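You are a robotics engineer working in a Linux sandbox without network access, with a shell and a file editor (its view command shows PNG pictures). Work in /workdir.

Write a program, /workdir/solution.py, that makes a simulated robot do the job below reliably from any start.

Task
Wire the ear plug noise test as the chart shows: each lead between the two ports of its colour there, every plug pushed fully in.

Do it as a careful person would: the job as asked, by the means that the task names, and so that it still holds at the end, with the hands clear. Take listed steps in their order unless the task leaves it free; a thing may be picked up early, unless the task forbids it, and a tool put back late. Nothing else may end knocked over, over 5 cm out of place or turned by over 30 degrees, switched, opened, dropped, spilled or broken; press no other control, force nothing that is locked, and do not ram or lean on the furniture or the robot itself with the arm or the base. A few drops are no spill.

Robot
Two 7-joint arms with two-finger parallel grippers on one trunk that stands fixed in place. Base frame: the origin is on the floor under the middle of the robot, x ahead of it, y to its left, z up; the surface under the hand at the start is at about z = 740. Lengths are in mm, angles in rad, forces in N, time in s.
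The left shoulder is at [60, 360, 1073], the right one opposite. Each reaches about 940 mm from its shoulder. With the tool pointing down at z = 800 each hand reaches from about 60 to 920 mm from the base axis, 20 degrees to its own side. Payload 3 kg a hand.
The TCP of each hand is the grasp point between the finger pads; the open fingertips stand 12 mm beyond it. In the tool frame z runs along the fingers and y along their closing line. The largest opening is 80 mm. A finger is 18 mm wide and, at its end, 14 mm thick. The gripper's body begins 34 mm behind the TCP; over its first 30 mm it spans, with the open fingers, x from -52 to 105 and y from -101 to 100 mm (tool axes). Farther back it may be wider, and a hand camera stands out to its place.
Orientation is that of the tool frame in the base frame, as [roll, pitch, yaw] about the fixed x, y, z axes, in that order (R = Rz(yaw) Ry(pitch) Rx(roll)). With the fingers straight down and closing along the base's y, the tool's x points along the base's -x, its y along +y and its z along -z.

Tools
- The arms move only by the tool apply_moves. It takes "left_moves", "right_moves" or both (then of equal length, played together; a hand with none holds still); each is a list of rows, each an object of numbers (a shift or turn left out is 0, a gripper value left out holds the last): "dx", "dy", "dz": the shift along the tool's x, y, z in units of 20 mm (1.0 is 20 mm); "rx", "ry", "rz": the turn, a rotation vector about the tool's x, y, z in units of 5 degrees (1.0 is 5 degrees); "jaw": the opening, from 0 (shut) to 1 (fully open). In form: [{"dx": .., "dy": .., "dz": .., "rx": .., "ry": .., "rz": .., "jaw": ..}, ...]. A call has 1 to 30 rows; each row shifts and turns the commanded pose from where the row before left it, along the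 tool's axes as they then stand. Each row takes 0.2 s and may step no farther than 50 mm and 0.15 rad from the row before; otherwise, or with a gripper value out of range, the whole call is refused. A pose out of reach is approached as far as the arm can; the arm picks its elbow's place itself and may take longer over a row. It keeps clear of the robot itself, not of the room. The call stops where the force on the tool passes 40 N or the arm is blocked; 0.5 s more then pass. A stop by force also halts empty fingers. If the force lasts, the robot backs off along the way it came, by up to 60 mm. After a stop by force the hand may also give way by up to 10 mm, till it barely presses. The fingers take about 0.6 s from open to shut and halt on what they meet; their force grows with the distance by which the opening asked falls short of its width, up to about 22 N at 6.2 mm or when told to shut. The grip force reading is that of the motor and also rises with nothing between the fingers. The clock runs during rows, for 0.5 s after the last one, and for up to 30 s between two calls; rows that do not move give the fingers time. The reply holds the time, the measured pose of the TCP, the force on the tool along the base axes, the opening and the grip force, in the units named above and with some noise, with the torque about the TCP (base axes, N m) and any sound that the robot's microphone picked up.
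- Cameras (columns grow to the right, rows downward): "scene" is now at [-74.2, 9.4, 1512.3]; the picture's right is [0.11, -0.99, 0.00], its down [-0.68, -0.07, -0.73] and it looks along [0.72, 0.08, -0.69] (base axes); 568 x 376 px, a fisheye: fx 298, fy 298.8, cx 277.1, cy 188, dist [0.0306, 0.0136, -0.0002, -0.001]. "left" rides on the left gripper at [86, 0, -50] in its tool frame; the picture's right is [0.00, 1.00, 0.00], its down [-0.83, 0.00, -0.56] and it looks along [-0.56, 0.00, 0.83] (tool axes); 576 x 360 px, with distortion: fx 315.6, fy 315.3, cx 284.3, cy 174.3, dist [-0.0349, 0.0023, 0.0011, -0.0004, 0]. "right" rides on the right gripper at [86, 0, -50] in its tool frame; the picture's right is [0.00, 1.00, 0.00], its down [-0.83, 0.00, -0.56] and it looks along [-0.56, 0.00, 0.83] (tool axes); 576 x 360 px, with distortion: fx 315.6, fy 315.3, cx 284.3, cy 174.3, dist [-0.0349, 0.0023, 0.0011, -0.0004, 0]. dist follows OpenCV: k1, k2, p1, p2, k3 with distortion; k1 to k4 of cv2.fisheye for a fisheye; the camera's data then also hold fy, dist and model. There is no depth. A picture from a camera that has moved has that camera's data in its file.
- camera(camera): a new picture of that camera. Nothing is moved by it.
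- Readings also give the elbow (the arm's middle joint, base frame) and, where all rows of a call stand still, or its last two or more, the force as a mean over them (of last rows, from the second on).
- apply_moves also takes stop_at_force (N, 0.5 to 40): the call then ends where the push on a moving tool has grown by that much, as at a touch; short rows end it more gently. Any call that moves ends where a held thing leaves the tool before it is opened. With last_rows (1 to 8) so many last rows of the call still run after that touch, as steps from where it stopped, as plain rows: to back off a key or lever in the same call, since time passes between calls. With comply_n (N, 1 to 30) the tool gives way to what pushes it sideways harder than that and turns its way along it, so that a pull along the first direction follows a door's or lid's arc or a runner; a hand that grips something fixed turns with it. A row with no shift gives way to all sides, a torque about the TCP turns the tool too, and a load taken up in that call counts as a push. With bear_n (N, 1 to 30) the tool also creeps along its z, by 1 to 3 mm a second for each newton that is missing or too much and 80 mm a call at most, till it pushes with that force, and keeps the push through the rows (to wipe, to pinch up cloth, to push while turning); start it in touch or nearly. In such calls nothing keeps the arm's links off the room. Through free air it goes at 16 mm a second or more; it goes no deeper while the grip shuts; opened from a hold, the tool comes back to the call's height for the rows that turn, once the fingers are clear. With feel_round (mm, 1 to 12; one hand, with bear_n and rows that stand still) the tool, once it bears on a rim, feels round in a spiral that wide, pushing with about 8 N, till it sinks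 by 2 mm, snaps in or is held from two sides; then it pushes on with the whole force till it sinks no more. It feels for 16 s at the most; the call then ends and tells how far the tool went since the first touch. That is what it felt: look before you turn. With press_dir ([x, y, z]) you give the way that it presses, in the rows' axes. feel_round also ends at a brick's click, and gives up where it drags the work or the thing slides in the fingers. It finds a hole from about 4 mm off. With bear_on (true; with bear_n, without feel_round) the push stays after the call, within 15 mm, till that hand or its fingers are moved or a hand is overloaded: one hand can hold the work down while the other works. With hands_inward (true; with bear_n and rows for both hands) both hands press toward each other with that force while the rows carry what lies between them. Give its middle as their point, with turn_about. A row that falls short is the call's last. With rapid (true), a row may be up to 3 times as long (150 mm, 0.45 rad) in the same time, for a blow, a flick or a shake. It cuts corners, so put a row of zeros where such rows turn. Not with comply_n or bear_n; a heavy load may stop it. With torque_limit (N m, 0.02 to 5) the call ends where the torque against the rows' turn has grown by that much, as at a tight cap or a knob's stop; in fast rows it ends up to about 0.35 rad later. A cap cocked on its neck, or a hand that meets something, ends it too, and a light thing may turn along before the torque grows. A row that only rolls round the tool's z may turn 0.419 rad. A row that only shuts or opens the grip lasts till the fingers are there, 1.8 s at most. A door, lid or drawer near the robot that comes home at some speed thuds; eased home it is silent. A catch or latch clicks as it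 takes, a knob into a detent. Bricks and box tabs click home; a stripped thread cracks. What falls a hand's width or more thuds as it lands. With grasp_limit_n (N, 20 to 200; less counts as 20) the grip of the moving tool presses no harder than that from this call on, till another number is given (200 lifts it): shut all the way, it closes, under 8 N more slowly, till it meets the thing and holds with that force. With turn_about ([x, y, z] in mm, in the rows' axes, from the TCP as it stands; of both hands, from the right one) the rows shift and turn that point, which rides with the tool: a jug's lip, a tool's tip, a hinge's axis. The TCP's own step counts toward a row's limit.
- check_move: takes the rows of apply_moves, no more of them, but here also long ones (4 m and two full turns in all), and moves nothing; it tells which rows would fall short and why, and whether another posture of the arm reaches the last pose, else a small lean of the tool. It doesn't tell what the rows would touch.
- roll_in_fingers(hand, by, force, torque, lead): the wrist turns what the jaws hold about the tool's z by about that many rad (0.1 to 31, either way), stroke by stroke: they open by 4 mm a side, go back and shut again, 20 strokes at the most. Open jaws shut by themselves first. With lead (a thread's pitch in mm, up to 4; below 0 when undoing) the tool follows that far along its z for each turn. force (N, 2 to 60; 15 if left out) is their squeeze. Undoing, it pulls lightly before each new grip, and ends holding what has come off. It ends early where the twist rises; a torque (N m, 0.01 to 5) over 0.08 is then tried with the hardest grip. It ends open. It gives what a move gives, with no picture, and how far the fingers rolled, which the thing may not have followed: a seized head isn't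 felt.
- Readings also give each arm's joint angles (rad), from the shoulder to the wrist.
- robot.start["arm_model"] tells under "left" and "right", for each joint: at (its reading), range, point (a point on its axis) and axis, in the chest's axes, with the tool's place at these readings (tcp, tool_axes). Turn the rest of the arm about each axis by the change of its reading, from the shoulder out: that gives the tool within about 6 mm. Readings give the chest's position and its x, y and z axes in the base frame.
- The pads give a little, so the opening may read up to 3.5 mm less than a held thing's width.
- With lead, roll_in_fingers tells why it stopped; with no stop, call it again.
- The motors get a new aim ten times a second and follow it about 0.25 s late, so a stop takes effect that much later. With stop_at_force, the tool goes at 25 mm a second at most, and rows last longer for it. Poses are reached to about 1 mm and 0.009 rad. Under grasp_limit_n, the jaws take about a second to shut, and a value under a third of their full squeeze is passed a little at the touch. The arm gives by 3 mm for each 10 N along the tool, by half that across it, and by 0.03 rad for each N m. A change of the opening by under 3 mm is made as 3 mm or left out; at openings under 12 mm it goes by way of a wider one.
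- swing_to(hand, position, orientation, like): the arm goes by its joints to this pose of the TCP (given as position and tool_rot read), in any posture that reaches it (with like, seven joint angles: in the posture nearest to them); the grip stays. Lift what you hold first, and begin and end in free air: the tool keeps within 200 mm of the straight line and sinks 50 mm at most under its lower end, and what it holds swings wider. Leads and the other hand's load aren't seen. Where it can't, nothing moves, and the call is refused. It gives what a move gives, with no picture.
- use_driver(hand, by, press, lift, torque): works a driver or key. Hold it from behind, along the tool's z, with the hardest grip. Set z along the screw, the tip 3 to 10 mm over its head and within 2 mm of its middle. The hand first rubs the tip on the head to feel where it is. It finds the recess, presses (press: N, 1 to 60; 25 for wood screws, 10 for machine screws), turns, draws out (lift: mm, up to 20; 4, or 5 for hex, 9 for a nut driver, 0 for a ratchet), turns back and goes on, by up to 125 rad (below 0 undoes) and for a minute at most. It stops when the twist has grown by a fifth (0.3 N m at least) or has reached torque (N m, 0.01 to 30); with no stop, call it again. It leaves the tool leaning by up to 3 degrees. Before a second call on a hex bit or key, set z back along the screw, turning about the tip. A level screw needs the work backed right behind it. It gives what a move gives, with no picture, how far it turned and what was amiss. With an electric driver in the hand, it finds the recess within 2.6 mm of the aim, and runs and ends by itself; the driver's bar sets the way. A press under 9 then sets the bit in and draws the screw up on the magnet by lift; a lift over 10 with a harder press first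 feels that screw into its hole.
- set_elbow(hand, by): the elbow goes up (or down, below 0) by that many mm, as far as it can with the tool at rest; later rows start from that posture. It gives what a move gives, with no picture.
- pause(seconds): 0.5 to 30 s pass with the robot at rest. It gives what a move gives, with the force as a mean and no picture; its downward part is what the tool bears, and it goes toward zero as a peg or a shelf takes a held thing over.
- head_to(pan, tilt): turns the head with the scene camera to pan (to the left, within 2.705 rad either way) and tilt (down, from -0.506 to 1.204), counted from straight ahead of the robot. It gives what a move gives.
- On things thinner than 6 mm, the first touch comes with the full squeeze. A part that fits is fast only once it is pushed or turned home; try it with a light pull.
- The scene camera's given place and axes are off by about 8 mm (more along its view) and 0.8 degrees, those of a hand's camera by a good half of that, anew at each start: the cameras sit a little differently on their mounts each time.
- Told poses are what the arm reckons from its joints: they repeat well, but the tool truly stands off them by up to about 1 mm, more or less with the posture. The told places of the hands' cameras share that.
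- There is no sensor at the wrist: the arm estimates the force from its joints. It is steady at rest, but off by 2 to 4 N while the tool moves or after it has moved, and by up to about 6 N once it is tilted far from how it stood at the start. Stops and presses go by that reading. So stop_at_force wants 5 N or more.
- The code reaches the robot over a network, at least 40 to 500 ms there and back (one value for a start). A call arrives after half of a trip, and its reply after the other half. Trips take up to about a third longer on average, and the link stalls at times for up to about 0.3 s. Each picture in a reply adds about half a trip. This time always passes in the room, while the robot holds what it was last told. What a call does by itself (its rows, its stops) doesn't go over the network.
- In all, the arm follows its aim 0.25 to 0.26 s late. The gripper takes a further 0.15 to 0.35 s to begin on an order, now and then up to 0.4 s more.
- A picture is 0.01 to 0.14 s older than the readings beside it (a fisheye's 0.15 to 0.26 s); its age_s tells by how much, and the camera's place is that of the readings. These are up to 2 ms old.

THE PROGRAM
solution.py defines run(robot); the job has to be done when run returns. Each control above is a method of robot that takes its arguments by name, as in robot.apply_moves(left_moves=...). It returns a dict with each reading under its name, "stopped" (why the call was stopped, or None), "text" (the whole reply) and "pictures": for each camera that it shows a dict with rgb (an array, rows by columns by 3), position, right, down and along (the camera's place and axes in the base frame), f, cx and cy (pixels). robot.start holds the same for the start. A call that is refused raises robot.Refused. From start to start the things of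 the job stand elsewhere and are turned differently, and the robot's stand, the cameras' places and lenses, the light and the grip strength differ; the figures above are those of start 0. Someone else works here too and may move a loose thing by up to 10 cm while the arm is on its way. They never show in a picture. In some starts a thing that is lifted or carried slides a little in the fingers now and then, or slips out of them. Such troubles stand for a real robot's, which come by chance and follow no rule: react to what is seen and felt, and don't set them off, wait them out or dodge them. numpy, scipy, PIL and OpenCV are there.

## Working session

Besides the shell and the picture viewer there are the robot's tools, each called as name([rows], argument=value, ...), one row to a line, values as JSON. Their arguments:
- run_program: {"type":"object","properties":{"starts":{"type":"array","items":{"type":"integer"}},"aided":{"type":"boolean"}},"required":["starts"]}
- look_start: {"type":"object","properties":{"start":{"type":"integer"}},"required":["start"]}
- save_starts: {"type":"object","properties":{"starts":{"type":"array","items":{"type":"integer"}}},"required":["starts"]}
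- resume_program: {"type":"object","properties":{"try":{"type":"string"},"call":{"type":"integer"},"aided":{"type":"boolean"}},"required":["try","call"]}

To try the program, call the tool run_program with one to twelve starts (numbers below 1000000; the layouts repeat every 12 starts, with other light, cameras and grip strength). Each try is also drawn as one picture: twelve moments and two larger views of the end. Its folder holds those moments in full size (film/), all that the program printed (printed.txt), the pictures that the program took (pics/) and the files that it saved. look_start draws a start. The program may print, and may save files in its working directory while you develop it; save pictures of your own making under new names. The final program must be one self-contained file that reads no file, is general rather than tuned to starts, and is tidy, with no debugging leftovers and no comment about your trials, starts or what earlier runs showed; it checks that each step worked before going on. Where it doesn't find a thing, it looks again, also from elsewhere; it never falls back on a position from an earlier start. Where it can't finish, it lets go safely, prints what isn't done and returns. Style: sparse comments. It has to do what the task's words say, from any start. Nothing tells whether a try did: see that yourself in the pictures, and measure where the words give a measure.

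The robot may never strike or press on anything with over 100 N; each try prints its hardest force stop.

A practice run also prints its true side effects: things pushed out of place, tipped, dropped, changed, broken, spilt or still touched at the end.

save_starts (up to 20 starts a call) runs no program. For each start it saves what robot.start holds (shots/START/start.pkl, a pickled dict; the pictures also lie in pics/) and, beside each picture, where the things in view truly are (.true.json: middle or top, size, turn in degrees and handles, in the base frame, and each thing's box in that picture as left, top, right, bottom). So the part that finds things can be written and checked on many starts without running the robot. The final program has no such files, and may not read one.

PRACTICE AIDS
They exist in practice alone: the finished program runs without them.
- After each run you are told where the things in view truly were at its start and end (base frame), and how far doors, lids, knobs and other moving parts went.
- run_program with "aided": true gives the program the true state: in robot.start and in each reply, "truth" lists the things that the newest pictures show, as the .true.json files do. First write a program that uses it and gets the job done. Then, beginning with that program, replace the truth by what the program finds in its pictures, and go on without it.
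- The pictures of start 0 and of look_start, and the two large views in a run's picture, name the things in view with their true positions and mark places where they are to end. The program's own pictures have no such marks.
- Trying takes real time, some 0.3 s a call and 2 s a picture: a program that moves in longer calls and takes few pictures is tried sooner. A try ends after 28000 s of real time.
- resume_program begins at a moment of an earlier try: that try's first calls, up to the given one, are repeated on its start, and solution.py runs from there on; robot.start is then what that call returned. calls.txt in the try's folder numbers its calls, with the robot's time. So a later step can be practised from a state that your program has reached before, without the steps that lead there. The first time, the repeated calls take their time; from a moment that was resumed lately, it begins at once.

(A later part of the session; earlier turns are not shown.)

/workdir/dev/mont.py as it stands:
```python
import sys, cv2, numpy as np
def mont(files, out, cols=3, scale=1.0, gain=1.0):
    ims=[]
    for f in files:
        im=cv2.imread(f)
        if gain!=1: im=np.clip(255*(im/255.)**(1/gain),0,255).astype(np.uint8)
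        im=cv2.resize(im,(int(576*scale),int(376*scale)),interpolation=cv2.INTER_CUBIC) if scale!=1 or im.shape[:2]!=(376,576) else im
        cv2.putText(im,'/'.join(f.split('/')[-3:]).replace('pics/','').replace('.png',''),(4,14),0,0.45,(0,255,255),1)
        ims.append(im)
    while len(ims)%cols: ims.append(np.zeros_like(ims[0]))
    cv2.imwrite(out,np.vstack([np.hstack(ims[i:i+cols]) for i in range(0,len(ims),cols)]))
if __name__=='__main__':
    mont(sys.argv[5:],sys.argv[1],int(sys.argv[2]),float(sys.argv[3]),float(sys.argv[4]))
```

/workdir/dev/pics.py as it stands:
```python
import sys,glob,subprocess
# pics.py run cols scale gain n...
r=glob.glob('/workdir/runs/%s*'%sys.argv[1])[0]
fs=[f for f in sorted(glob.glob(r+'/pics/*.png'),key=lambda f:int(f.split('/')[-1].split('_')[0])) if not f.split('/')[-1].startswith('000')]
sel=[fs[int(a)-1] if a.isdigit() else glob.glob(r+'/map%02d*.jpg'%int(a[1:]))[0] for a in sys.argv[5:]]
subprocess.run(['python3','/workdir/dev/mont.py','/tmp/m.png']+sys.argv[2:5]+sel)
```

```bash
cd /workdir && grep -v "#DBG" src/i_job.py | sed -n 1,330p
```

```text
ROUNDS = 40
MOST_SETBACKS = 8
MOST_SLIDE = 42.0
# How far to the left of a socket's place and how far above it the pin tries for the hole, in this order.
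POKES = ((0, 0), (0, -2.5), (0, 2.5), (0, -5), *((side, lift) for lift in (-1.2, 1.2, -3.7) for side in (2.2, -2.2)), (0, 5), (0, -7.5))


class Job:
    def __init__(self, robot):
        self.robot, self.hand = robot, Hand(robot, "left")
        self.mount = np.zeros(6)
        self.bench = self.table = None
        self.failures, self.presses, self.hauls, self.tried = Counter(), Counter(), Counter(), defaultdict(list)
        self.order, self.barred, self.lost = [], [], None

    def picture(self, camera="left"):
        pic = self.robot.camera(camera=camera)["pictures"][camera]
        return View(pic, self.mount if camera == "left" else np.zeros(6))

    def clear_way(self, *poses):
        shares = np.linspace(0, 1, 12)
        for a, b in zip(poses, poses[1:]):
            degs = wrist_turn(a.deg) + shares * (wrist_turn(b.deg) - wrist_turn(a.deg))
            places = a.place + np.outer(shares, b.place - a.place)
            if clearance(self.bench, places, degs, a.tilt + shares * (b.tilt - a.tilt), 80).min() < 25:
                return False
        return True

    def pass_to(self, goal, opening=None):
        """Takes the empty hand to a pose, over the devices if the straight way isn't clear."""
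        here, way = self.hand.pose, []
        if here.place[2] < TABLE + 100:
            here = shifted(here, UP * (TABLE + 100 - here.place[2]))
            self.hand.go(here)
        if not self.clear_way(here, goal):
            way = [p._replace(place=at_height(p.place, max(p.place[2], TABLE + 200))) for p in (here, goal)]
        self.hand.go(*way, goal, opening=opening)

    def free_air(self, pose):
        place = self.bench.point(self.bench.left(pose.place), max(self.bench.out(pose.place), 165), TABLE + 230)
        return drawn_in(Pose(place, pose.deg, min(pose.tilt, 20.0)))

    def swing_over(self, goal, rolled=False):
        """Takes the empty hand up into free air and from there to a pose in a fresh posture."""
        hand = self.hand
        if hand.place[2] < TABLE + 200:
            up = hand.pose._replace(place=at_height(hand.place, max(hand.place[2], TABLE + 115)))
            with suppress(Setback):
                hand.go(up, self.free_air(up))
        if not (hand.place[2] > TABLE + 135 and hand.swing(goal, rolled)):
            self.pass_to(goal)

    def travel(self, goal, opening=None):
        try:
            self.pass_to(goal, opening)
        except Setback:
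            self.swing_over(self.free_air(goal))
            self.pass_to(goal, opening)

    def look(self, pose, opening=None):
        self.travel(drawn_in(pose), opening)
        return self.picture()

    def find_leads(self):
        Hand(self.robot, "right").go(Pose(np.array([220.0, -380.0, TABLE + 440]), 0.0, 0.0))
        self.hand.go(Pose(np.array([400.0, 380.0, TABLE + 410]), 0.0, 0.0))
        for pan, tilt in ((0.2, 0.8), (0.0, 0.9), (0.5, 0.8), (-0.4, 0.8)):
            self.robot.head_to(pan=pan, tilt=tilt)
            self.robot.pause(seconds=0.5)
            layout = rough_layout(self.picture("scene"))
            if layout:
                self.bench = Bench(layout[0] + 100 * heading(layout[1]), layout[1])
                return
        raise Setback("the leads were not found")

    def overview(self, out=170, shift=0):
        """Three pictures from above the leads."""
        bench, views, lefts = self.bench, [], np.array([-220, 0, 220]) + shift
        for left in lefts[::-1] if bench.left(self.hand.place) > 0 else lefts:
            self.swing_over(drawn_in(Pose(bench.point(left, out, TABLE + 280), bench.deg, -12.0)))
            views.append(self.picture())
        return views

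    def rings(self, view, least):
        found = find_rings(view, self.bench.middle, self.bench.deg, 440, 130, TABLE + SOCKET_HEIGHT)
        return [(view, pixel) for pixel, likeness, score in found if likeness > 0.8 and score > least]

    def find_row(self):
        """Lays the row's line through the sockets, seen from above or else from nearer by; gives the pictures from above."""
        bench, views = self.bench, self.overview()
        sightings = [s for view in views for s in self.rings(view, 0.45)]
        for (back, z), left in product(((165, 165), (115, 185), (215, 150)), (-130, 20, 170)):
            if len(sightings) < 4:
                with suppress(Setback):
                    sightings += self.rings(self.look_into(left, bench.deg, back, z), 0.45)
        if len(sightings) < 4:
            raise Setback("the devices were not found")
        bench.middle = bench.point(0, np.median(bench.out(sighted(sightings))), TABLE)
        return views

    def look_into(self, left, deg, back, z):
        return self.look(Pose(self.bench.point(left, 0, TABLE + z) - back * heading(deg), deg, 25.0), 80)

    def find_sockets(self, views):
        """Places the devices; the same sightings tell how the camera sits on the hand."""
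        bench, count = self.bench, len(self.bench.sockets)
        sightings = [s for view in views for s in self.rings(view, 0.72)]
        for swing, back, z in ((20, 125, 125), (-12, 150, 150), (5, 110, 110)):
            for i, left in enumerate(np.linspace(285, -285, 6) * np.sign(bench.left(self.hand.place))):
                with suppress(Setback):
                    sightings = self.rings(self.look_into(left, bench.deg + swing * (-1) ** i, back, z), 0.72) + sightings
            level(sightings, self.mount)
            for _ in range(3):
                groups = sorted(gather(sightings), key=lambda g: -len(g[0]))[:count]
                groups.sort(key=lambda g: -bench.left(g[1]))
                places = adjust(groups, self.mount) if len(groups) > 5 else []
            if len(places) == count and self.place_devices(dict(zip(bench.sockets, places))):
                return bench.align()
        raise Setback("not all sockets were found")

    def find_again(self, device):
        """Looks round the place of a device that was moved for its free sockets."""
        bench, views = self.bench, []
        free = [s for s in device.sockets if not s.filled]
        known = [s.place for s in bench.sockets if s.device is not device]
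        for side, swing in ((0, 0), (-70, 20), (70, -20), (-130, 0), (130, 0), (0, 30), (0, -30)):
            views.append(self.look_into(bench.left(device.face) + side, bench.deg + swing, 165, 165))
            groups = [g for g in gather([s for view in views for s in self.rings(view, 0.65)])
                      if np.linalg.norm(np.subtract(known, g[1]), axis=1).min() > 15
                      and np.linalg.norm(g[1] - device.face) < device.width / 2 + 110]
            if len(views) > 2 and len(groups) == len(free):
                places = adjust(sorted(groups, key=lambda g: -bench.left(g[1])))
                if self.place_devices(dict(zip(free, places)), views):
                    return
        # Cables may hide some of the sockets; those that show are taken for the nearest known ones.
        near = {s: g for s, g in product(free, groups) if np.linalg.norm(g[1] - s.place) < 25}
        if near and self.place_devices(dict(zip(near, adjust(list(near.values())))), views):
            return
        raise Setback(f"the {device.name} was not found again")

    def place_devices(self, places, views=()):
        poses = {}
        for device in {s.device for s in places}:
            sockets = [s for s in device.sockets if s in places]
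            found, offsets = np.array([places[s] for s in sockets]), np.array([s.offset for s in sockets], float)
            deg = self.bench.deg
            if len(sockets) > 1:
                deg = bearing(found[0] - found[-1]) - 90
            elif len(device.sockets) > 1:
                deg = face_bearing(views, found[0] - offsets[0] * heading(deg + 90), device.width, deg)
            faces = found - np.outer(offsets, heading(deg + 90))
            if np.abs(faces - faces.mean(0)).max() > 2.5 or abs(faces[0, 2] - TABLE - SOCKET_HEIGHT) > 3:
                return False
            poses[device] = faces.mean(0), deg
        for device, pose in poses.items():
            device.face, device.deg = pose
        return True

    def find_colours(self):
        for left, z, tilt in ((-20, 270, 52.0), (60, 290, 48.0), (-90, 290, 48.0), (0, 330, 42.0)):
            colours = read_chart(self.look(Pose(self.bench.point(left, 130, TABLE + z), self.bench.deg, tilt), 80), self.bench)
            if colours:
                for socket, colour in zip(self.bench.sockets, colours):
                    socket.colour = colour
                return
        raise Setback("the chart could not be read")

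    def back_up(self, device):
        """Slides a device against the rail behind the row, so that it can't give way to a plug.

        The fingertips push by turns at its outermost free sockets until it stands firm and square."""
        hand, bench, inward = self.hand, self.bench, heading(self.bench.deg)
        free = [s for s in device.sockets if not s.filled]
        ends = sorted({free[0], free[-1]}, key=lambda s: -bench.out(s.place))
        touches = [Pose(at_height(s.place - 15 * inward, TABLE + 49), bench.deg, 45.0) for s in ends]
        depths, firm, away = np.zeros(len(ends)), 0, 70 * UP - 45 * inward
        self.swing_over(shifted(touches[0], 170 * UP - 110 * inward), rolled=bench.left(device.face) < 0)
        self.travel(shifted(touches[0], away), 22)
        for stroke in range(12):
            i, back = stroke % len(ends), depths.min() - 11
            start = shifted(touches[i], back * inward)
            hand.go(shifted(start, 12 * UP), start, step=30)
            hand.feel((min(depths[i] + 20, MOST_SLIDE) - back) * inward, min(21 + 5 * firm, 28), step=1.1)
            depth = (hand.place - touches[i].place) @ inward
            firm, depths[i] = (firm + 1) * (depth < depths[i] + 2), depth
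            hand.go(shifted(start, 12 * UP), step=20)
            if firm == 4 or firm > 1 and np.ptp([bench.out(s.place) for s in ends] - depths) < 3.5:
                break
        hand.go(shifted(hand.pose, away))

    def prepare(self):
        self.find_leads()
        self.find_sockets(self.find_row())
        self.find_colours()
        for device in sorted(self.bench.devices, key=lambda d: -d.height):
            with suppress(Setback):
                self.back_up(device)
        self.find_sockets(self.overview())

    def come_clear(self):
        """Opens the fingers a little way above the table; if a cable hangs on them, lowers it and turns them out from under it."""
        hand, bench = self.hand, self.bench
        left, out = bench.left(hand.place), bench.out(hand.place)
        for turn in (60, -60, 0) * bool(hand.place[2] < TABLE + 200):
            with suppress(Setback):
                hand.go(drawn_in(Pose(bench.point(left, max(out, 130), TABLE + 120), hand.pose.deg, 10.0)), opening=80)
            if not on_fingers(self.picture()):
                return
            low = drawn_in(Pose(bench.point(left, max(out, 160), TABLE + 55), hand.pose.deg, 0.0))
            with suppress(Setback):
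                hand.tow([shifted(low, 65 * UP), low, low._replace(deg=bench.deg + turn)])

    def survey(self, **where):
        bench, views = self.bench, self.overview(**where)
        self.inspect(views)
        self.table = TableMap(bench, views)
        if bench.limits is None and self.table.plugs:
            bench.limits = self.table.limits()

    def sight(self, view, socket):
        """How far from its known place a picture shows an empty socket, or None if it shows none there."""
        deg = socket.device.deg
        for pixel, likeness, _ in find_rings(view, socket.place, deg, 14, 22, socket.place[2]):
            off = view.on_plane(pixel, socket.place, heading(deg))[0] - socket.place
            if likeness > 0.75 and np.linalg.norm(off) < 4:
                return off
        return None

    def inspect(self, views):
        """Checks that the plugs that were put in are still there, and how deep."""
        for socket in [s for s in self.bench.sockets if s.filled]:
            fits = [fit_seated(v, socket) for v in views if v.shows(socket.out(BODY), 15)]
            (off, score), empty = max(fits, key=lambda f: f[1], default=(np.zeros(3), 0)), False
            for side in (40, -40):
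                if score < 0.42 or off[0] > 0.5:
                    with suppress(Setback):
                        above = socket.out(75) - side * heading(socket.device.deg + 90) + 135 * UP
                        view = self.look(Pose(above, socket.device.deg, 0.0))
                        off, score = fit_seated(view, socket)
                        empty = (score < 0.42 or off[0] > socket.kind.pin) and (empty or self.sight(view, socket) is not None)
            if empty or score < 0.3 and not socket.home:
                socket.filled = socket.home = socket.snapped = False
            elif score > 0.3:
                socket.home, socket.plug_off = socket.home and off[0] < (3 if socket.snapped else 1.2), off

    def socket_for(self, plug):
        """The socket on the plug's own side, unless the other one spares dragging the lead's far end."""
        free, mate = [s for s in self.bench.pair(plug.colour) if not s.filled], self.table.mate(plug)
        if not mate:
            return min(free, key=lambda s: np.linalg.norm(s.place - plug.middle))
        own = free[int(self.bench.left(plug.middle) < self.bench.left(mate.middle))]
        return min(free, key=lambda s: strain(s, mate) + np.linalg.norm(s.place - own.place) / 75)

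    def plan(self, plug):
        """A grip on the plug, or else a pinch to move it to a better place, or None."""
        table, tried, earlier = self.table, self.tried[plug.colour], self.order[:self.order.index(plug.colour)]
        goal = self.socket_for(plug).out(120)
        if times_tried(plug.middle, self.barred, 10):
            return None
        if earlier:
            return plan_fetch(table, table.with_arches(earlier), plug, goal, tried)
        grip = plan_grip(table, plug)
        if grip is not None and not self.hand.can_reach(grip.pose):
            grip = None
        if grip is not None and not times_tried(grip.pose.place, tried, 4):
            return grip
        return plan_fetch(table, table, plug, goal, tried) or grip

    def covers(self, colour):
        return sum(self.table.lies_on(top, colour) for top in {p.colour for p in self.table.plugs} - {colour})

    def turn(self, colour):
        """Leads are wired one at a time: those of the row's middle first, and of equals the innermost and uppermost.

        One that hangs over the edge can't wait; the row's first socket comes last, as its lead would cover the far plugs."""
        sockets, pair = self.bench.sockets, self.bench.pair(colour)
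        free, at_end = [s for s in pair if not s.filled], sockets[0] in pair or sockets[-1] in pair
        depth = self.bench.out(self.table.lead(colour)).mean() + 50 * self.covers(colour)
        return self.table.hangs_at(colour) is None, free == sockets[:1], len(free), at_end, [colour] != self.order[:1], depth

    def effort(self, plug, hold):
        """Ranks the holds on a lead's two plugs: the one that is harder to get at goes first, before it is pushed about."""
        bench, socket, mate = self.bench, self.socket_for(plug), self.table.mate(plug)
        cost = self.failures[socket] + 12 * (socket is bench.sockets[0]) + 15 * (not plug.score and bench.margin(plug.middle) < 0)
        if hold.lay:
            cost += hold.cost / 4 + bench.out(plug.middle) / 50 - 4
        if mate and mate.score:
            cost += 10 * np.clip(1 - bench.margin(mate.middle) / 30, 0, 2)
        if mate and (hold.regrip or not hold.lay):
            cost += strain(socket, mate) + 6 * (bench.out(mate.middle) < 70)
        return cost

    def choose(self):
        """The plug to go on with and what to do with it; first come those that the next lead would shut in or that bar it."""
        table = self.table
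        self.order = sorted({p.colour for p in table.plugs}, key=self.turn)
        for colour in list(self.order):
            options = [(p, self.plan(p)) for p in table.plugs if p.colour == colour]
            options = [option for option in options if option[1] is not None]
            if options:
                best, later = min(options, key=lambda option: self.effort(*option)), table.without(colour).with_arches([colour])
                fetching = best[1].lay and not best[1].regrip
                for plug in sorted(table.plugs, key=lambda p: self.covers(p.colour)) if table.hangs_at(colour) is None else []:
                    waits = plug.colour == colour or fetching and table.lies_on(colour, plug.colour)
                    if not waits and len(self.tried[plug.colour]) < 5 and shut_in(table, later, plug):
                        hold = self.plan(plug)
                        if hold is not None:
                            return plug, hold
                return best
            for plug in table.neighbours(colour):
                hold = self.plan(plug) if len(self.tried[plug.colour]) < 5 else None
                if hold is not None:
                    return plug, hold
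            self.order.append(self.order.pop(0))
        return None

    def look_closer(self, plug, hold):
        """Looks down on the plug and on where the fingers are to go; gives the plug and the hold on it anew."""
        pose = hold.pose
        spot = (plug.middle + 2 * pose.place) / 3
        for height in range(110, 260, 15):
            above = Pose(at_height(spot + (80 - 0.55 * height) * heading(pose.deg), TABLE + height), pose.deg, 10.0)
            if clearance(self.bench, *above, 80) > 25:
                break
        close = TableMap(self.bench, self.table.views, self.look(above, 80))
        close.loops = self.table.loops
        near = [p for p in close.plugs if p.colour == plug.colour and p.score
                and np.linalg.norm(p.middle - plug.middle) < (12 if plug.score else 60)]
```

```bash
cd /workdir && grep -v "#DBG" src/i_job.py | sed -n 330,665p
```

```text
                and np.linalg.norm(p.middle - plug.middle) < (12 if plug.score else 60)]
        if near:
            self.table, plug = close, near[0]
        # A plug that is half hidden or lies askew can still be moved by its cable.
        fresh = self.plan(plug if near else plug._replace(score=0))
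        if fresh is None or not near and close.at(close.gaps[plug.colour], fresh.pose.place) > 3:
            self.barred.append(plug.middle)
            raise Setback(f"the {plug.colour} lead can't be taken where it was meant to be")
        self.barred.clear()
        return plug, fresh

    def reach_down(self, pose, opening):
        """Brings the open fingers down to a pose, feeling for the table and for what lies on it."""
        hand = self.hand
        height = next((h for h in range(45, 200, 15) if clearance(self.bench, pose.place + h * UP, *pose[1:], 80) > 25), 200)
        self.travel(shifted(pose, max(height, 90) * UP), opening)
        hand.go(shifted(pose, height * UP))
        if not hand.feel((22 - height) * UP, 9, step=10):
            hand.settle(shifted(pose, 20 * UP))
            hand.feel(-22.5 * UP, 6, step=3, ease=9.6)
        if hand.place[2] > pose.place[2] + 2.6:
            raise Setback("the fingers met something above the table")
        if pose.place[2] > TABLE + fingertip_drop(pose.tilt) + 1:
            hand.settle(pose._replace(place=at_height(pose.place, max(pose.place[2], hand.place[2] + 0.5))))

    def carry(self, way, colour, slack=CABLE_LENGTH - 65):
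        """Follows poses with a lead in hand, cutting corners that its plugged end would not allow."""
        fixed, last, poses = anchor(self.bench, colour), self.hand.pose, []
        for pose in way:
            parts = int(np.linalg.norm(pose.place - last.place) / 25) + 1
            for f in np.arange(1, parts + 1) / parts:
                place = last.place + f * (pose.place - last.place)
                if fixed is not None:
                    tether = max(slack, np.linalg.norm(self.hand.place - fixed))
                    flat = at_height(place - fixed, 0)
                    allowed = np.sqrt(max(tether**2 - (place[2] - fixed[2]) ** 2, 1))
                    place = place - flat * max(0, 1 - allowed / (np.linalg.norm(flat) + 1e-6))
                poses.append(Pose(place, wrist_turn(last.deg) + f * (wrist_turn(pose.deg) - wrist_turn(last.deg)),
                                  last.tilt + f * (pose.tilt - last.tilt)))
            last = pose
        self.hand.tow(poses + way[-1:])

    def lane(self, start, goal, colour):
        """Poses from `start` to `goal` that keep off the faces and go round the leads already in place."""
        bench = self.bench
        ends = bench.left(start.place), bench.left(goal.place)
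        passed = sum(s.filled and s.colour != colour and min(ends) < bench.left(s.place) < max(ends) for s in bench.sockets)
        least = (180 if passed else 125) + max(bench.out(d.face) for d in bench.devices)
        way = [p._replace(place=bench.point(bench.left(p.place), max(least, bench.out(p.place)), p.place[2])) for p in (start, goal)]
        fixed = anchor(bench, colour)
        if fixed is not None and passed > 2 and abs(ends[0] - bench.left(fixed)) > 130:
            wide = bench.left(fixed) + np.clip(ends[0] - bench.left(fixed), -130, 130)
            way.insert(1, start._replace(place=bench.point(wide, 310, start.place[2])))
        return [start, *way, goal]

    def take(self, width, colour):
        if not -3.6 < self.hand.grip(0) - width < 0.8:
            raise Setback(f"the {colour} lead is not in the fingers")

    def fetch(self, plug, pinch):
        """Lifts a plug and lays it where it can be gripped for its socket; the fingers end loose around it."""
        hand, bench, lay, overhang = self.hand, self.bench, pinch.lay, max(pinch.overhang, 0)
        self.take(pinch.width, plug.colour)
        if pinch.regrip:
            lay = lay._replace(place=at_height(lay.place, pinch.pose.place[2] + 1.5))
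        hanging = overhang + RELIEF + BODY + self.socket_for(plug).kind.pin
        height = min(35 + hanging * (0.45 + overhang / 250), 150)
        if anchor(bench, plug.colour) is not None:
            height = min(height, 0.6 * (CABLE_LENGTH - overhang - 65))
        ahead = heading(lay.deg + 180 * (not pinch.forward)) * (0.45 * overhang + 10)
        way = self.lane(shifted(hand.pose, height * UP), shifted(lay, ahead + height * UP), plug.colour)
        # A cable that is let go close to the table springs up between the fingers and catches on them.
        rise = (pinch.overhang >= 0) * (12 + overhang / 4)
        try:
            self.carry(way + [shifted(lay, 0.25 * ahead + max(22, rise + 8) * UP)], plug.colour, CABLE_LENGTH - overhang - 55)
        except Setback:
            self.lower()
            raise
        hand.feel(lay.place + rise * UP - hand.pose.place, 8, step=5)
        hand.grip(pinch.width + 10)

    def haul_in(self, colour, spot):
        """Takes a lead just below the table's edge, over which its free end hangs, and swings that end up onto the table."""
        hand, bench, fixed = self.hand, self.bench, anchor(self.bench, colour)
        deg = bench.deg + 90 * (bench.margin(spot + heading(bench.deg)) < bench.margin(spot) + 0.5)
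        above = Pose(at_height(spot, TABLE + 30), deg, 10.0)
        self.travel(shifted(above, 70 * UP), 70)
        for beyond in range(16 + 5 * (self.hauls[colour] % 3), 56, 7):
            hand.go(shifted(above, -beyond * heading(deg)))
            if not hand.feel(-60 * UP, 7, step=5):
                break
        if hand.place[2] > TABLE - 10 or hand.grip(0) < 1:
            raise Setback(f"the {colour} lead was not caught at the table's edge")
        side, root = (1 if bench.left(fixed) < 50 else -1), bench.left(fixed)
        top = Pose(bench.point(root + 120 * side, 90, TABLE + 220), bench.deg - 70 * side, 0.0)
        down = Pose(bench.point(root + 90 * side, 195, TABLE + 60), top.deg, 0.0)
        self.carry([shifted(hand.pose, 250 * UP), top, down], colour, 0)
        self.let_go()

    def regrip(self, pose):
        """Leans the loose fingers into the grip for a socket, with the plug lying between them."""
        hand = self.hand
        hand.go(shifted(pose, 3 * UP), step=4)
        hand.feel(-5.5 * UP, 6, step=1)
        if hand.place[2] > pose.place[2] + 2.6:
            raise Setback("the fingers met something above the table")

    def lower(self):
        """Brings what the fingers hold down to the table where they are."""
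        hand = self.hand
        low = next((z for z in np.arange(TABLE + (21 if hand.opening > 6 else 45), hand.place[2], 5)
                    if clearance(self.bench, at_height(hand.place, z), *hand.pose[1:], 30) > 4), hand.place[2])
        if low < hand.place[2] - 3:
            hand.feel((low - hand.place[2]) * UP, 8, step=5)

    def put_down(self, plug, grip):
        """Lays a held plug on the table, on a free spot if there is one."""
        lay, cost = plan_lay(self.table, plug, grip, self.hand.place, [])
        pose = lay if cost < 6 else grip.pose
        back = shifted(self.hand.pose, -30 * heading(self.hand.pose.deg) * (self.bench.out(self.hand.place) < 100))
        with suppress(Setback):
            self.carry([back] + self.lane(shifted(back, 30 * UP), shifted(pose, 70 * UP), plug.colour), plug.colour)
        self.lower()

    @staticmethod
    def seat_pose(socket, behind=GRIP_BACK, tilt=GRIP_TILT):
        """The hand's pose at which a plug that it holds so far behind the nose is home."""
        return Pose(socket.out(behind) + (fingertip_drop(tilt) - socket.kind.radius) * UP, socket.device.deg, tilt)

    def aim_at(self, socket, seat):
        """Looks at the socket past the held plug; gives the seat pose that makes up for how the plug is held."""
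        hand, radius = self.hand, socket.kind.radius
        inward, left, slip, off = heading(seat.deg), heading(seat.deg + 90), None, None
        for side in (0, 16, -16):
            hand.go(shifted(seat, 30 * UP - 80 * inward + side * left), step=15)
            view, usual = self.picture(), hand.place - seat.place + socket.out(BODY)
            rear, score = fit_held(view, socket.colour, usual, seat.deg, radius)
            shown = np.array([inward, left, UP]) @ (rear - usual) - 0.4 * UP
            if slip is None and score > 0.35 and -18 < shown[0] < 13 and -3.5 < shown[2] < 6.5:
                slip = shown
            if off is None:
                off = self.sight(view, socket)
            if slip is not None and off is not None:
                break
        if slip is None:
            raise Setback(f"the {socket.colour} plug has slipped in the fingers")
        slip[0] = np.interp(slip[0], (-18, -4.5, 2, 13), (-13.5, 0, 0, 7.7))  # depth is seen poorly
        place = seat.place - slip @ np.array([inward, left, UP]) + (0 if off is None else off)
        # A rear end that sits high was lifted by its cable while the nose lay on the table.
        return Pose(place, seat.deg, seat.tilt + np.degrees(max(slip[2], 0) / BODY))

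    def find_hole(self, socket, seat):
        """Feels for the hole with the pin, which ends a few mm deep in it; gives the seat pose for that hole."""
        hand, snaps, inward, left = self.hand, self.hand.snaps, heading(seat.deg), heading(seat.deg + 90)
        hand.tow([shifted(seat, -(socket.kind.pin + 14) * inward)])
        for side, lift in POKES:
            mouth = shifted(seat, side * left + lift * UP - socket.kind.pin * inward)
            hand.settle(shifted(mouth, -5 * inward))
            touched = hand.feel(min(13, socket.kind.pin + 6.5 - self.short(socket, seat)) * inward, 6, step=1)
            depth = (hand.place - mouth.place) @ inward
            if touched and depth < 5 and hand.snaps == snaps:
                hand.feel(7 * inward, 9, step=1)
                touched = (hand.place - mouth.place) @ inward < min(depth + 1.8, 5)
            if not touched or depth >= 5 or hand.snaps > snaps:
                return shifted(seat, side * left)
            hand.go(shifted(mouth, -5 * inward))
        self.lost = socket.device
        raise Setback(f"the {socket.colour} plug missed the {socket.name} socket")

    @staticmethod
    def short(socket, seat):
        """How far short of a seat pose the hand has to stop, to keep off the device's face."""
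        nearest = stand_off(seat.tilt) if socket.device.height > 100 else 15
        return max(nearest - (socket.place - seat.place) @ heading(seat.deg), 0)

    def push(self, socket, seat, snaps):
        """Pushes the held plug on until one more snap is heard, it stands firm or the hand may go no farther.

        The hand gives way to side forces, but keeps the plug level till it is deep enough to be guided,
        and rocks a plug that sticks. Gives how far the plug then stands out."""
        hand, inward, short = self.hand, heading(seat.deg), self.short(socket, seat)
        across, end, pushes = np.array([heading(seat.deg + 90), UP]), MOST_SLIDE if short < 2 else -short, [30, 26, 22]
        for _ in range(45):
            beyond, force = (hand.place - seat.place) @ inward, hand.read("contact_force")
            load, off = -force @ inward, across @ (hand.place - seat.place)
            slides_off = hand.opening < socket.kind.radius or beyond > 4 and off[1] > 3
            if hand.snaps > snaps or beyond > end - 0.7 or not pushes or slides_off:
                break
            play = np.array([2.5, np.interp(socket.kind.pin + min(beyond, 0), (9, 21), (0.5, 4))])
            give = np.clip(off + across @ force / 5, -play, play) - off
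            if hand.feel(np.clip(min((pushes[-1] - load) / 4, end - beyond), 0.2, 3) * inward + give @ across, 30, step=4):
                break
            if hand.snaps == snaps and load > pushes[-1] - 4 and (hand.place - seat.place) @ inward < beyond + 0.5:
                pushes.pop()
                if beyond < -1:
                    hand.rock(socket.place)
        proud = (seat.place - hand.place) @ inward
        hand.feel(hand.place - hand.pose.place + 0.5 * inward, 30, step=4)
        if proud < -5 and not all(s.filled for s in socket.device.sockets):
            self.lost = socket.device
        socket.snapped |= hand.snaps > snaps
        return proud

    def new_grip(self, socket, proud, side, turn):
        """The pose for gripping a plug that stands out, and therefore droops, and the seat pose for that grip."""
        place, deg, tilt = self.seat_pose(socket)
        seat = Pose(place + side * heading(deg + 90) - 1.5 * UP, deg + turn, tilt)
        droop = min(0.7 * (BODY + proud) / max(socket.kind.pin - proud, 1), 5)
        return shifted(seat, -(proud + 2) * heading(seat.deg) - droop * UP), seat

    def leave(self, socket):
        hand, inward = self.hand, heading(self.hand.pose.deg)
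        hand.grip(2 * socket.kind.radius + 11)
        hand.go(shifted(hand.pose, 28 * UP - 18 * inward), shifted(hand.pose, 70 * UP - 45 * inward), step=15)

    def push_home(self, socket, seat, snaps):
        """Seats a plug that has entered its socket, taking a new grip on it if the first one doesn't do."""
        hand, width = self.hand, 2 * socket.kind.radius
        socket.filled = True
        proud = self.push(socket, seat, snaps)
        # A power plug's pin is too short to hold it unless it is home.
        if not socket.snapped and socket.kind == POWER:
            socket.filled, self.lost = False, socket.device
            raise Setback(f"the {socket.colour} plug did not go into the {socket.name} socket")
        if not socket.snapped and proud > 1:
            pose, seat = self.new_grip(socket, proud, (hand.place - socket.place) @ heading(seat.deg + 90), 0)
            hand.grip(width + 9)
            hand.settle(pose)
            self.take(width, socket.colour)
            self.push(socket, seat, snaps)
        socket.home = socket.snapped
        self.leave(socket)

    def plug_in(self, plug, socket, grip, back):
        """Takes the plug between the fingers to its socket, first drawing it `back`."""
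        hand, seat = self.hand, self.seat_pose(socket, grip.overhang + BODY + RELIEF, grip.pose.tilt)
        self.take(grip.width, plug.colour)
        snaps = hand.snaps
        try:
            free = shifted(hand.pose, 6 * UP + back)
            way = self.lane(shifted(free, 74 * UP), shifted(seat, 45 * UP - 80 * heading(seat.deg)), plug.colour)
            self.carry([free] + way, plug.colour)
            seat = self.aim_at(socket, seat)
            if self.short(socket, seat) > 0.7 * socket.kind.pin:
                raise Setback(f"the {plug.colour} plug sits too far back in the fingers")
            self.push_home(socket, self.find_hole(socket, seat), snaps)
        except Setback:
            if hand.opening > 1 and not socket.filled:
                self.put_down(plug, grip)
            raise

    def press_in(self, socket):
        """Goes back to a plug that stands out, and pushes it home and its device against the rail."""
        hand, width, (pose, seat) = self.hand, 2 * socket.kind.radius, self.new_grip(socket, *socket.plug_off)
        inward = heading(seat.deg)
        self.travel(shifted(pose, 70 * UP - 45 * inward), width + 11)
        hand.settle(shifted(pose, 28 * UP - 18 * inward))
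        if hand.feel(18 * inward - 28 * UP, 8, step=3):
            raise Setback(f"the fingers met something at the {socket.name} socket")
        snaps = hand.snaps
        self.take(width, socket.colour)
        # A plug that was home already makes no sound; the next pictures tell.
        socket.home = self.push(socket, seat, snaps) < 4 or socket.snapped
        self.leave(socket)

    def let_go(self):
        """Opens the fingers a little, lifts them off whatever they were at, and opens them wide to shed any cable."""
        hand = self.hand
        if hand.opening < 15:
            hand.grip(hand.opening + 10)
        back = -heading(self.bench.deg) * np.clip(70 - self.bench.out(hand.place), 0, 40)
        hand.go(shifted(hand.pose, 0.15 * back + 25 * UP), shifted(hand.pose, back + 55 * UP), step=15)
        hand.grip(80)

    def move(self, plug, hold):
        socket = self.socket_for(plug)
        self.reach_down(hold.pose, hold.opening)
        if not hold.lay:
            self.plug_in(plug, socket, hold, draw_back(self.table, plug))
            return
        self.failures[socket] += 1
        self.fetch(plug, hold)
        if hold.regrip:
            self.regrip(hold.regrip.pose)
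            self.plug_in(plug, socket, hold.regrip, 0)
        else:
            self.let_go()

    def step(self):
        """Does the next thing that the pictures call for; tells whether there was any."""
        for socket in self.bench.sockets:
            if socket.filled and not socket.home and self.presses[socket] < 5:
                self.presses[socket] += 1
                self.press_in(socket)
                return True
        for colour in PIGMENTS:
            spot = self.table.hangs_at(colour)
            if spot is not None and anchor(self.bench, colour) is not None and self.hauls[colour] < 6:
                self.hauls[colour] += 1
                self.haul_in(colour, spot)
                return True
        choice = self.choose()
        if choice is None:
            self.barred.clear()
            return False
        (plug, hold), socket = choice, self.socket_for(choice[0])
        try:
            plug, hold = self.look_closer(plug, hold)
            self.move(plug, hold)
        except Setback:
            self.failures[socket] += 3
            raise
        finally:
            self.tried[plug.colour].append(hold.pose.place)
        return True

    def recover(self, device):
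        """Finds a device that has moved, and sets it against the rail again if it came forward."""
        before = [self.bench.out(s.place) for s in device.sockets]
        self.find_again(device)
        if np.max([self.bench.out(s.place) for s in device.sockets] - np.array(before)) > 3:
            self.back_up(device)
            self.find_again(device)

    def work(self):
        try:
            self.prepare()
        except Setback as trouble:
            print("Setback:", trouble)
            self.prepare()
        elsewhere, idle, setbacks = ({}, {"out": 215, "shift": 60}, {"out": 120, "shift": -60}), 0, 0
        for _ in range(ROUNDS):
            try:
                self.come_clear()
                if self.lost:
                    device, self.lost = self.lost, None
```

```bash
cd /workdir && python3 dev/pics.py 046_start156 4 0.6 1.5 $(seq 62 85) && ls runs/046_start156/pics/*.png | sed 's/.*\///' | grep -v ^000 | sort -n | sed -n 62,85p | tr '\n' ' '; grep -n camera runs/046_start156/calls.txt | sed -n 62,85p | awk '{printf "%s:%s ",$1,$2}'
```

```text
361_left.png 364_left.png 366_left.png 368_left.png 371_left.png 388_left.png 391_left.png 393_left.png 395_left.png 397_left.png 431_left.png 434_left.png 436_left.png 438_left.png 440_left.png 442_left.png 446_left.png 453_left.png 456_left.png 458_left.png 460_left.png 462_left.png 464_left.png 467_left.png 319:319:523.1 322:322:527.8 324:324:529.7 326:326:531.5 328:328:537.0 344:344:574.8 347:347:578.7 349:349:581.2 351:351:583.0 353:353:588.8 385:385:646.5 388:388:650.8 390:390:652.6 392:392:654.6 394:394:657.6 396:396:658.9 399:399:663.9 406:406:671.8 409:409:676.6 411:411:678.5 413:413:680.3 415:415:684.1 417:417:686.1 420:420:691.5 
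```

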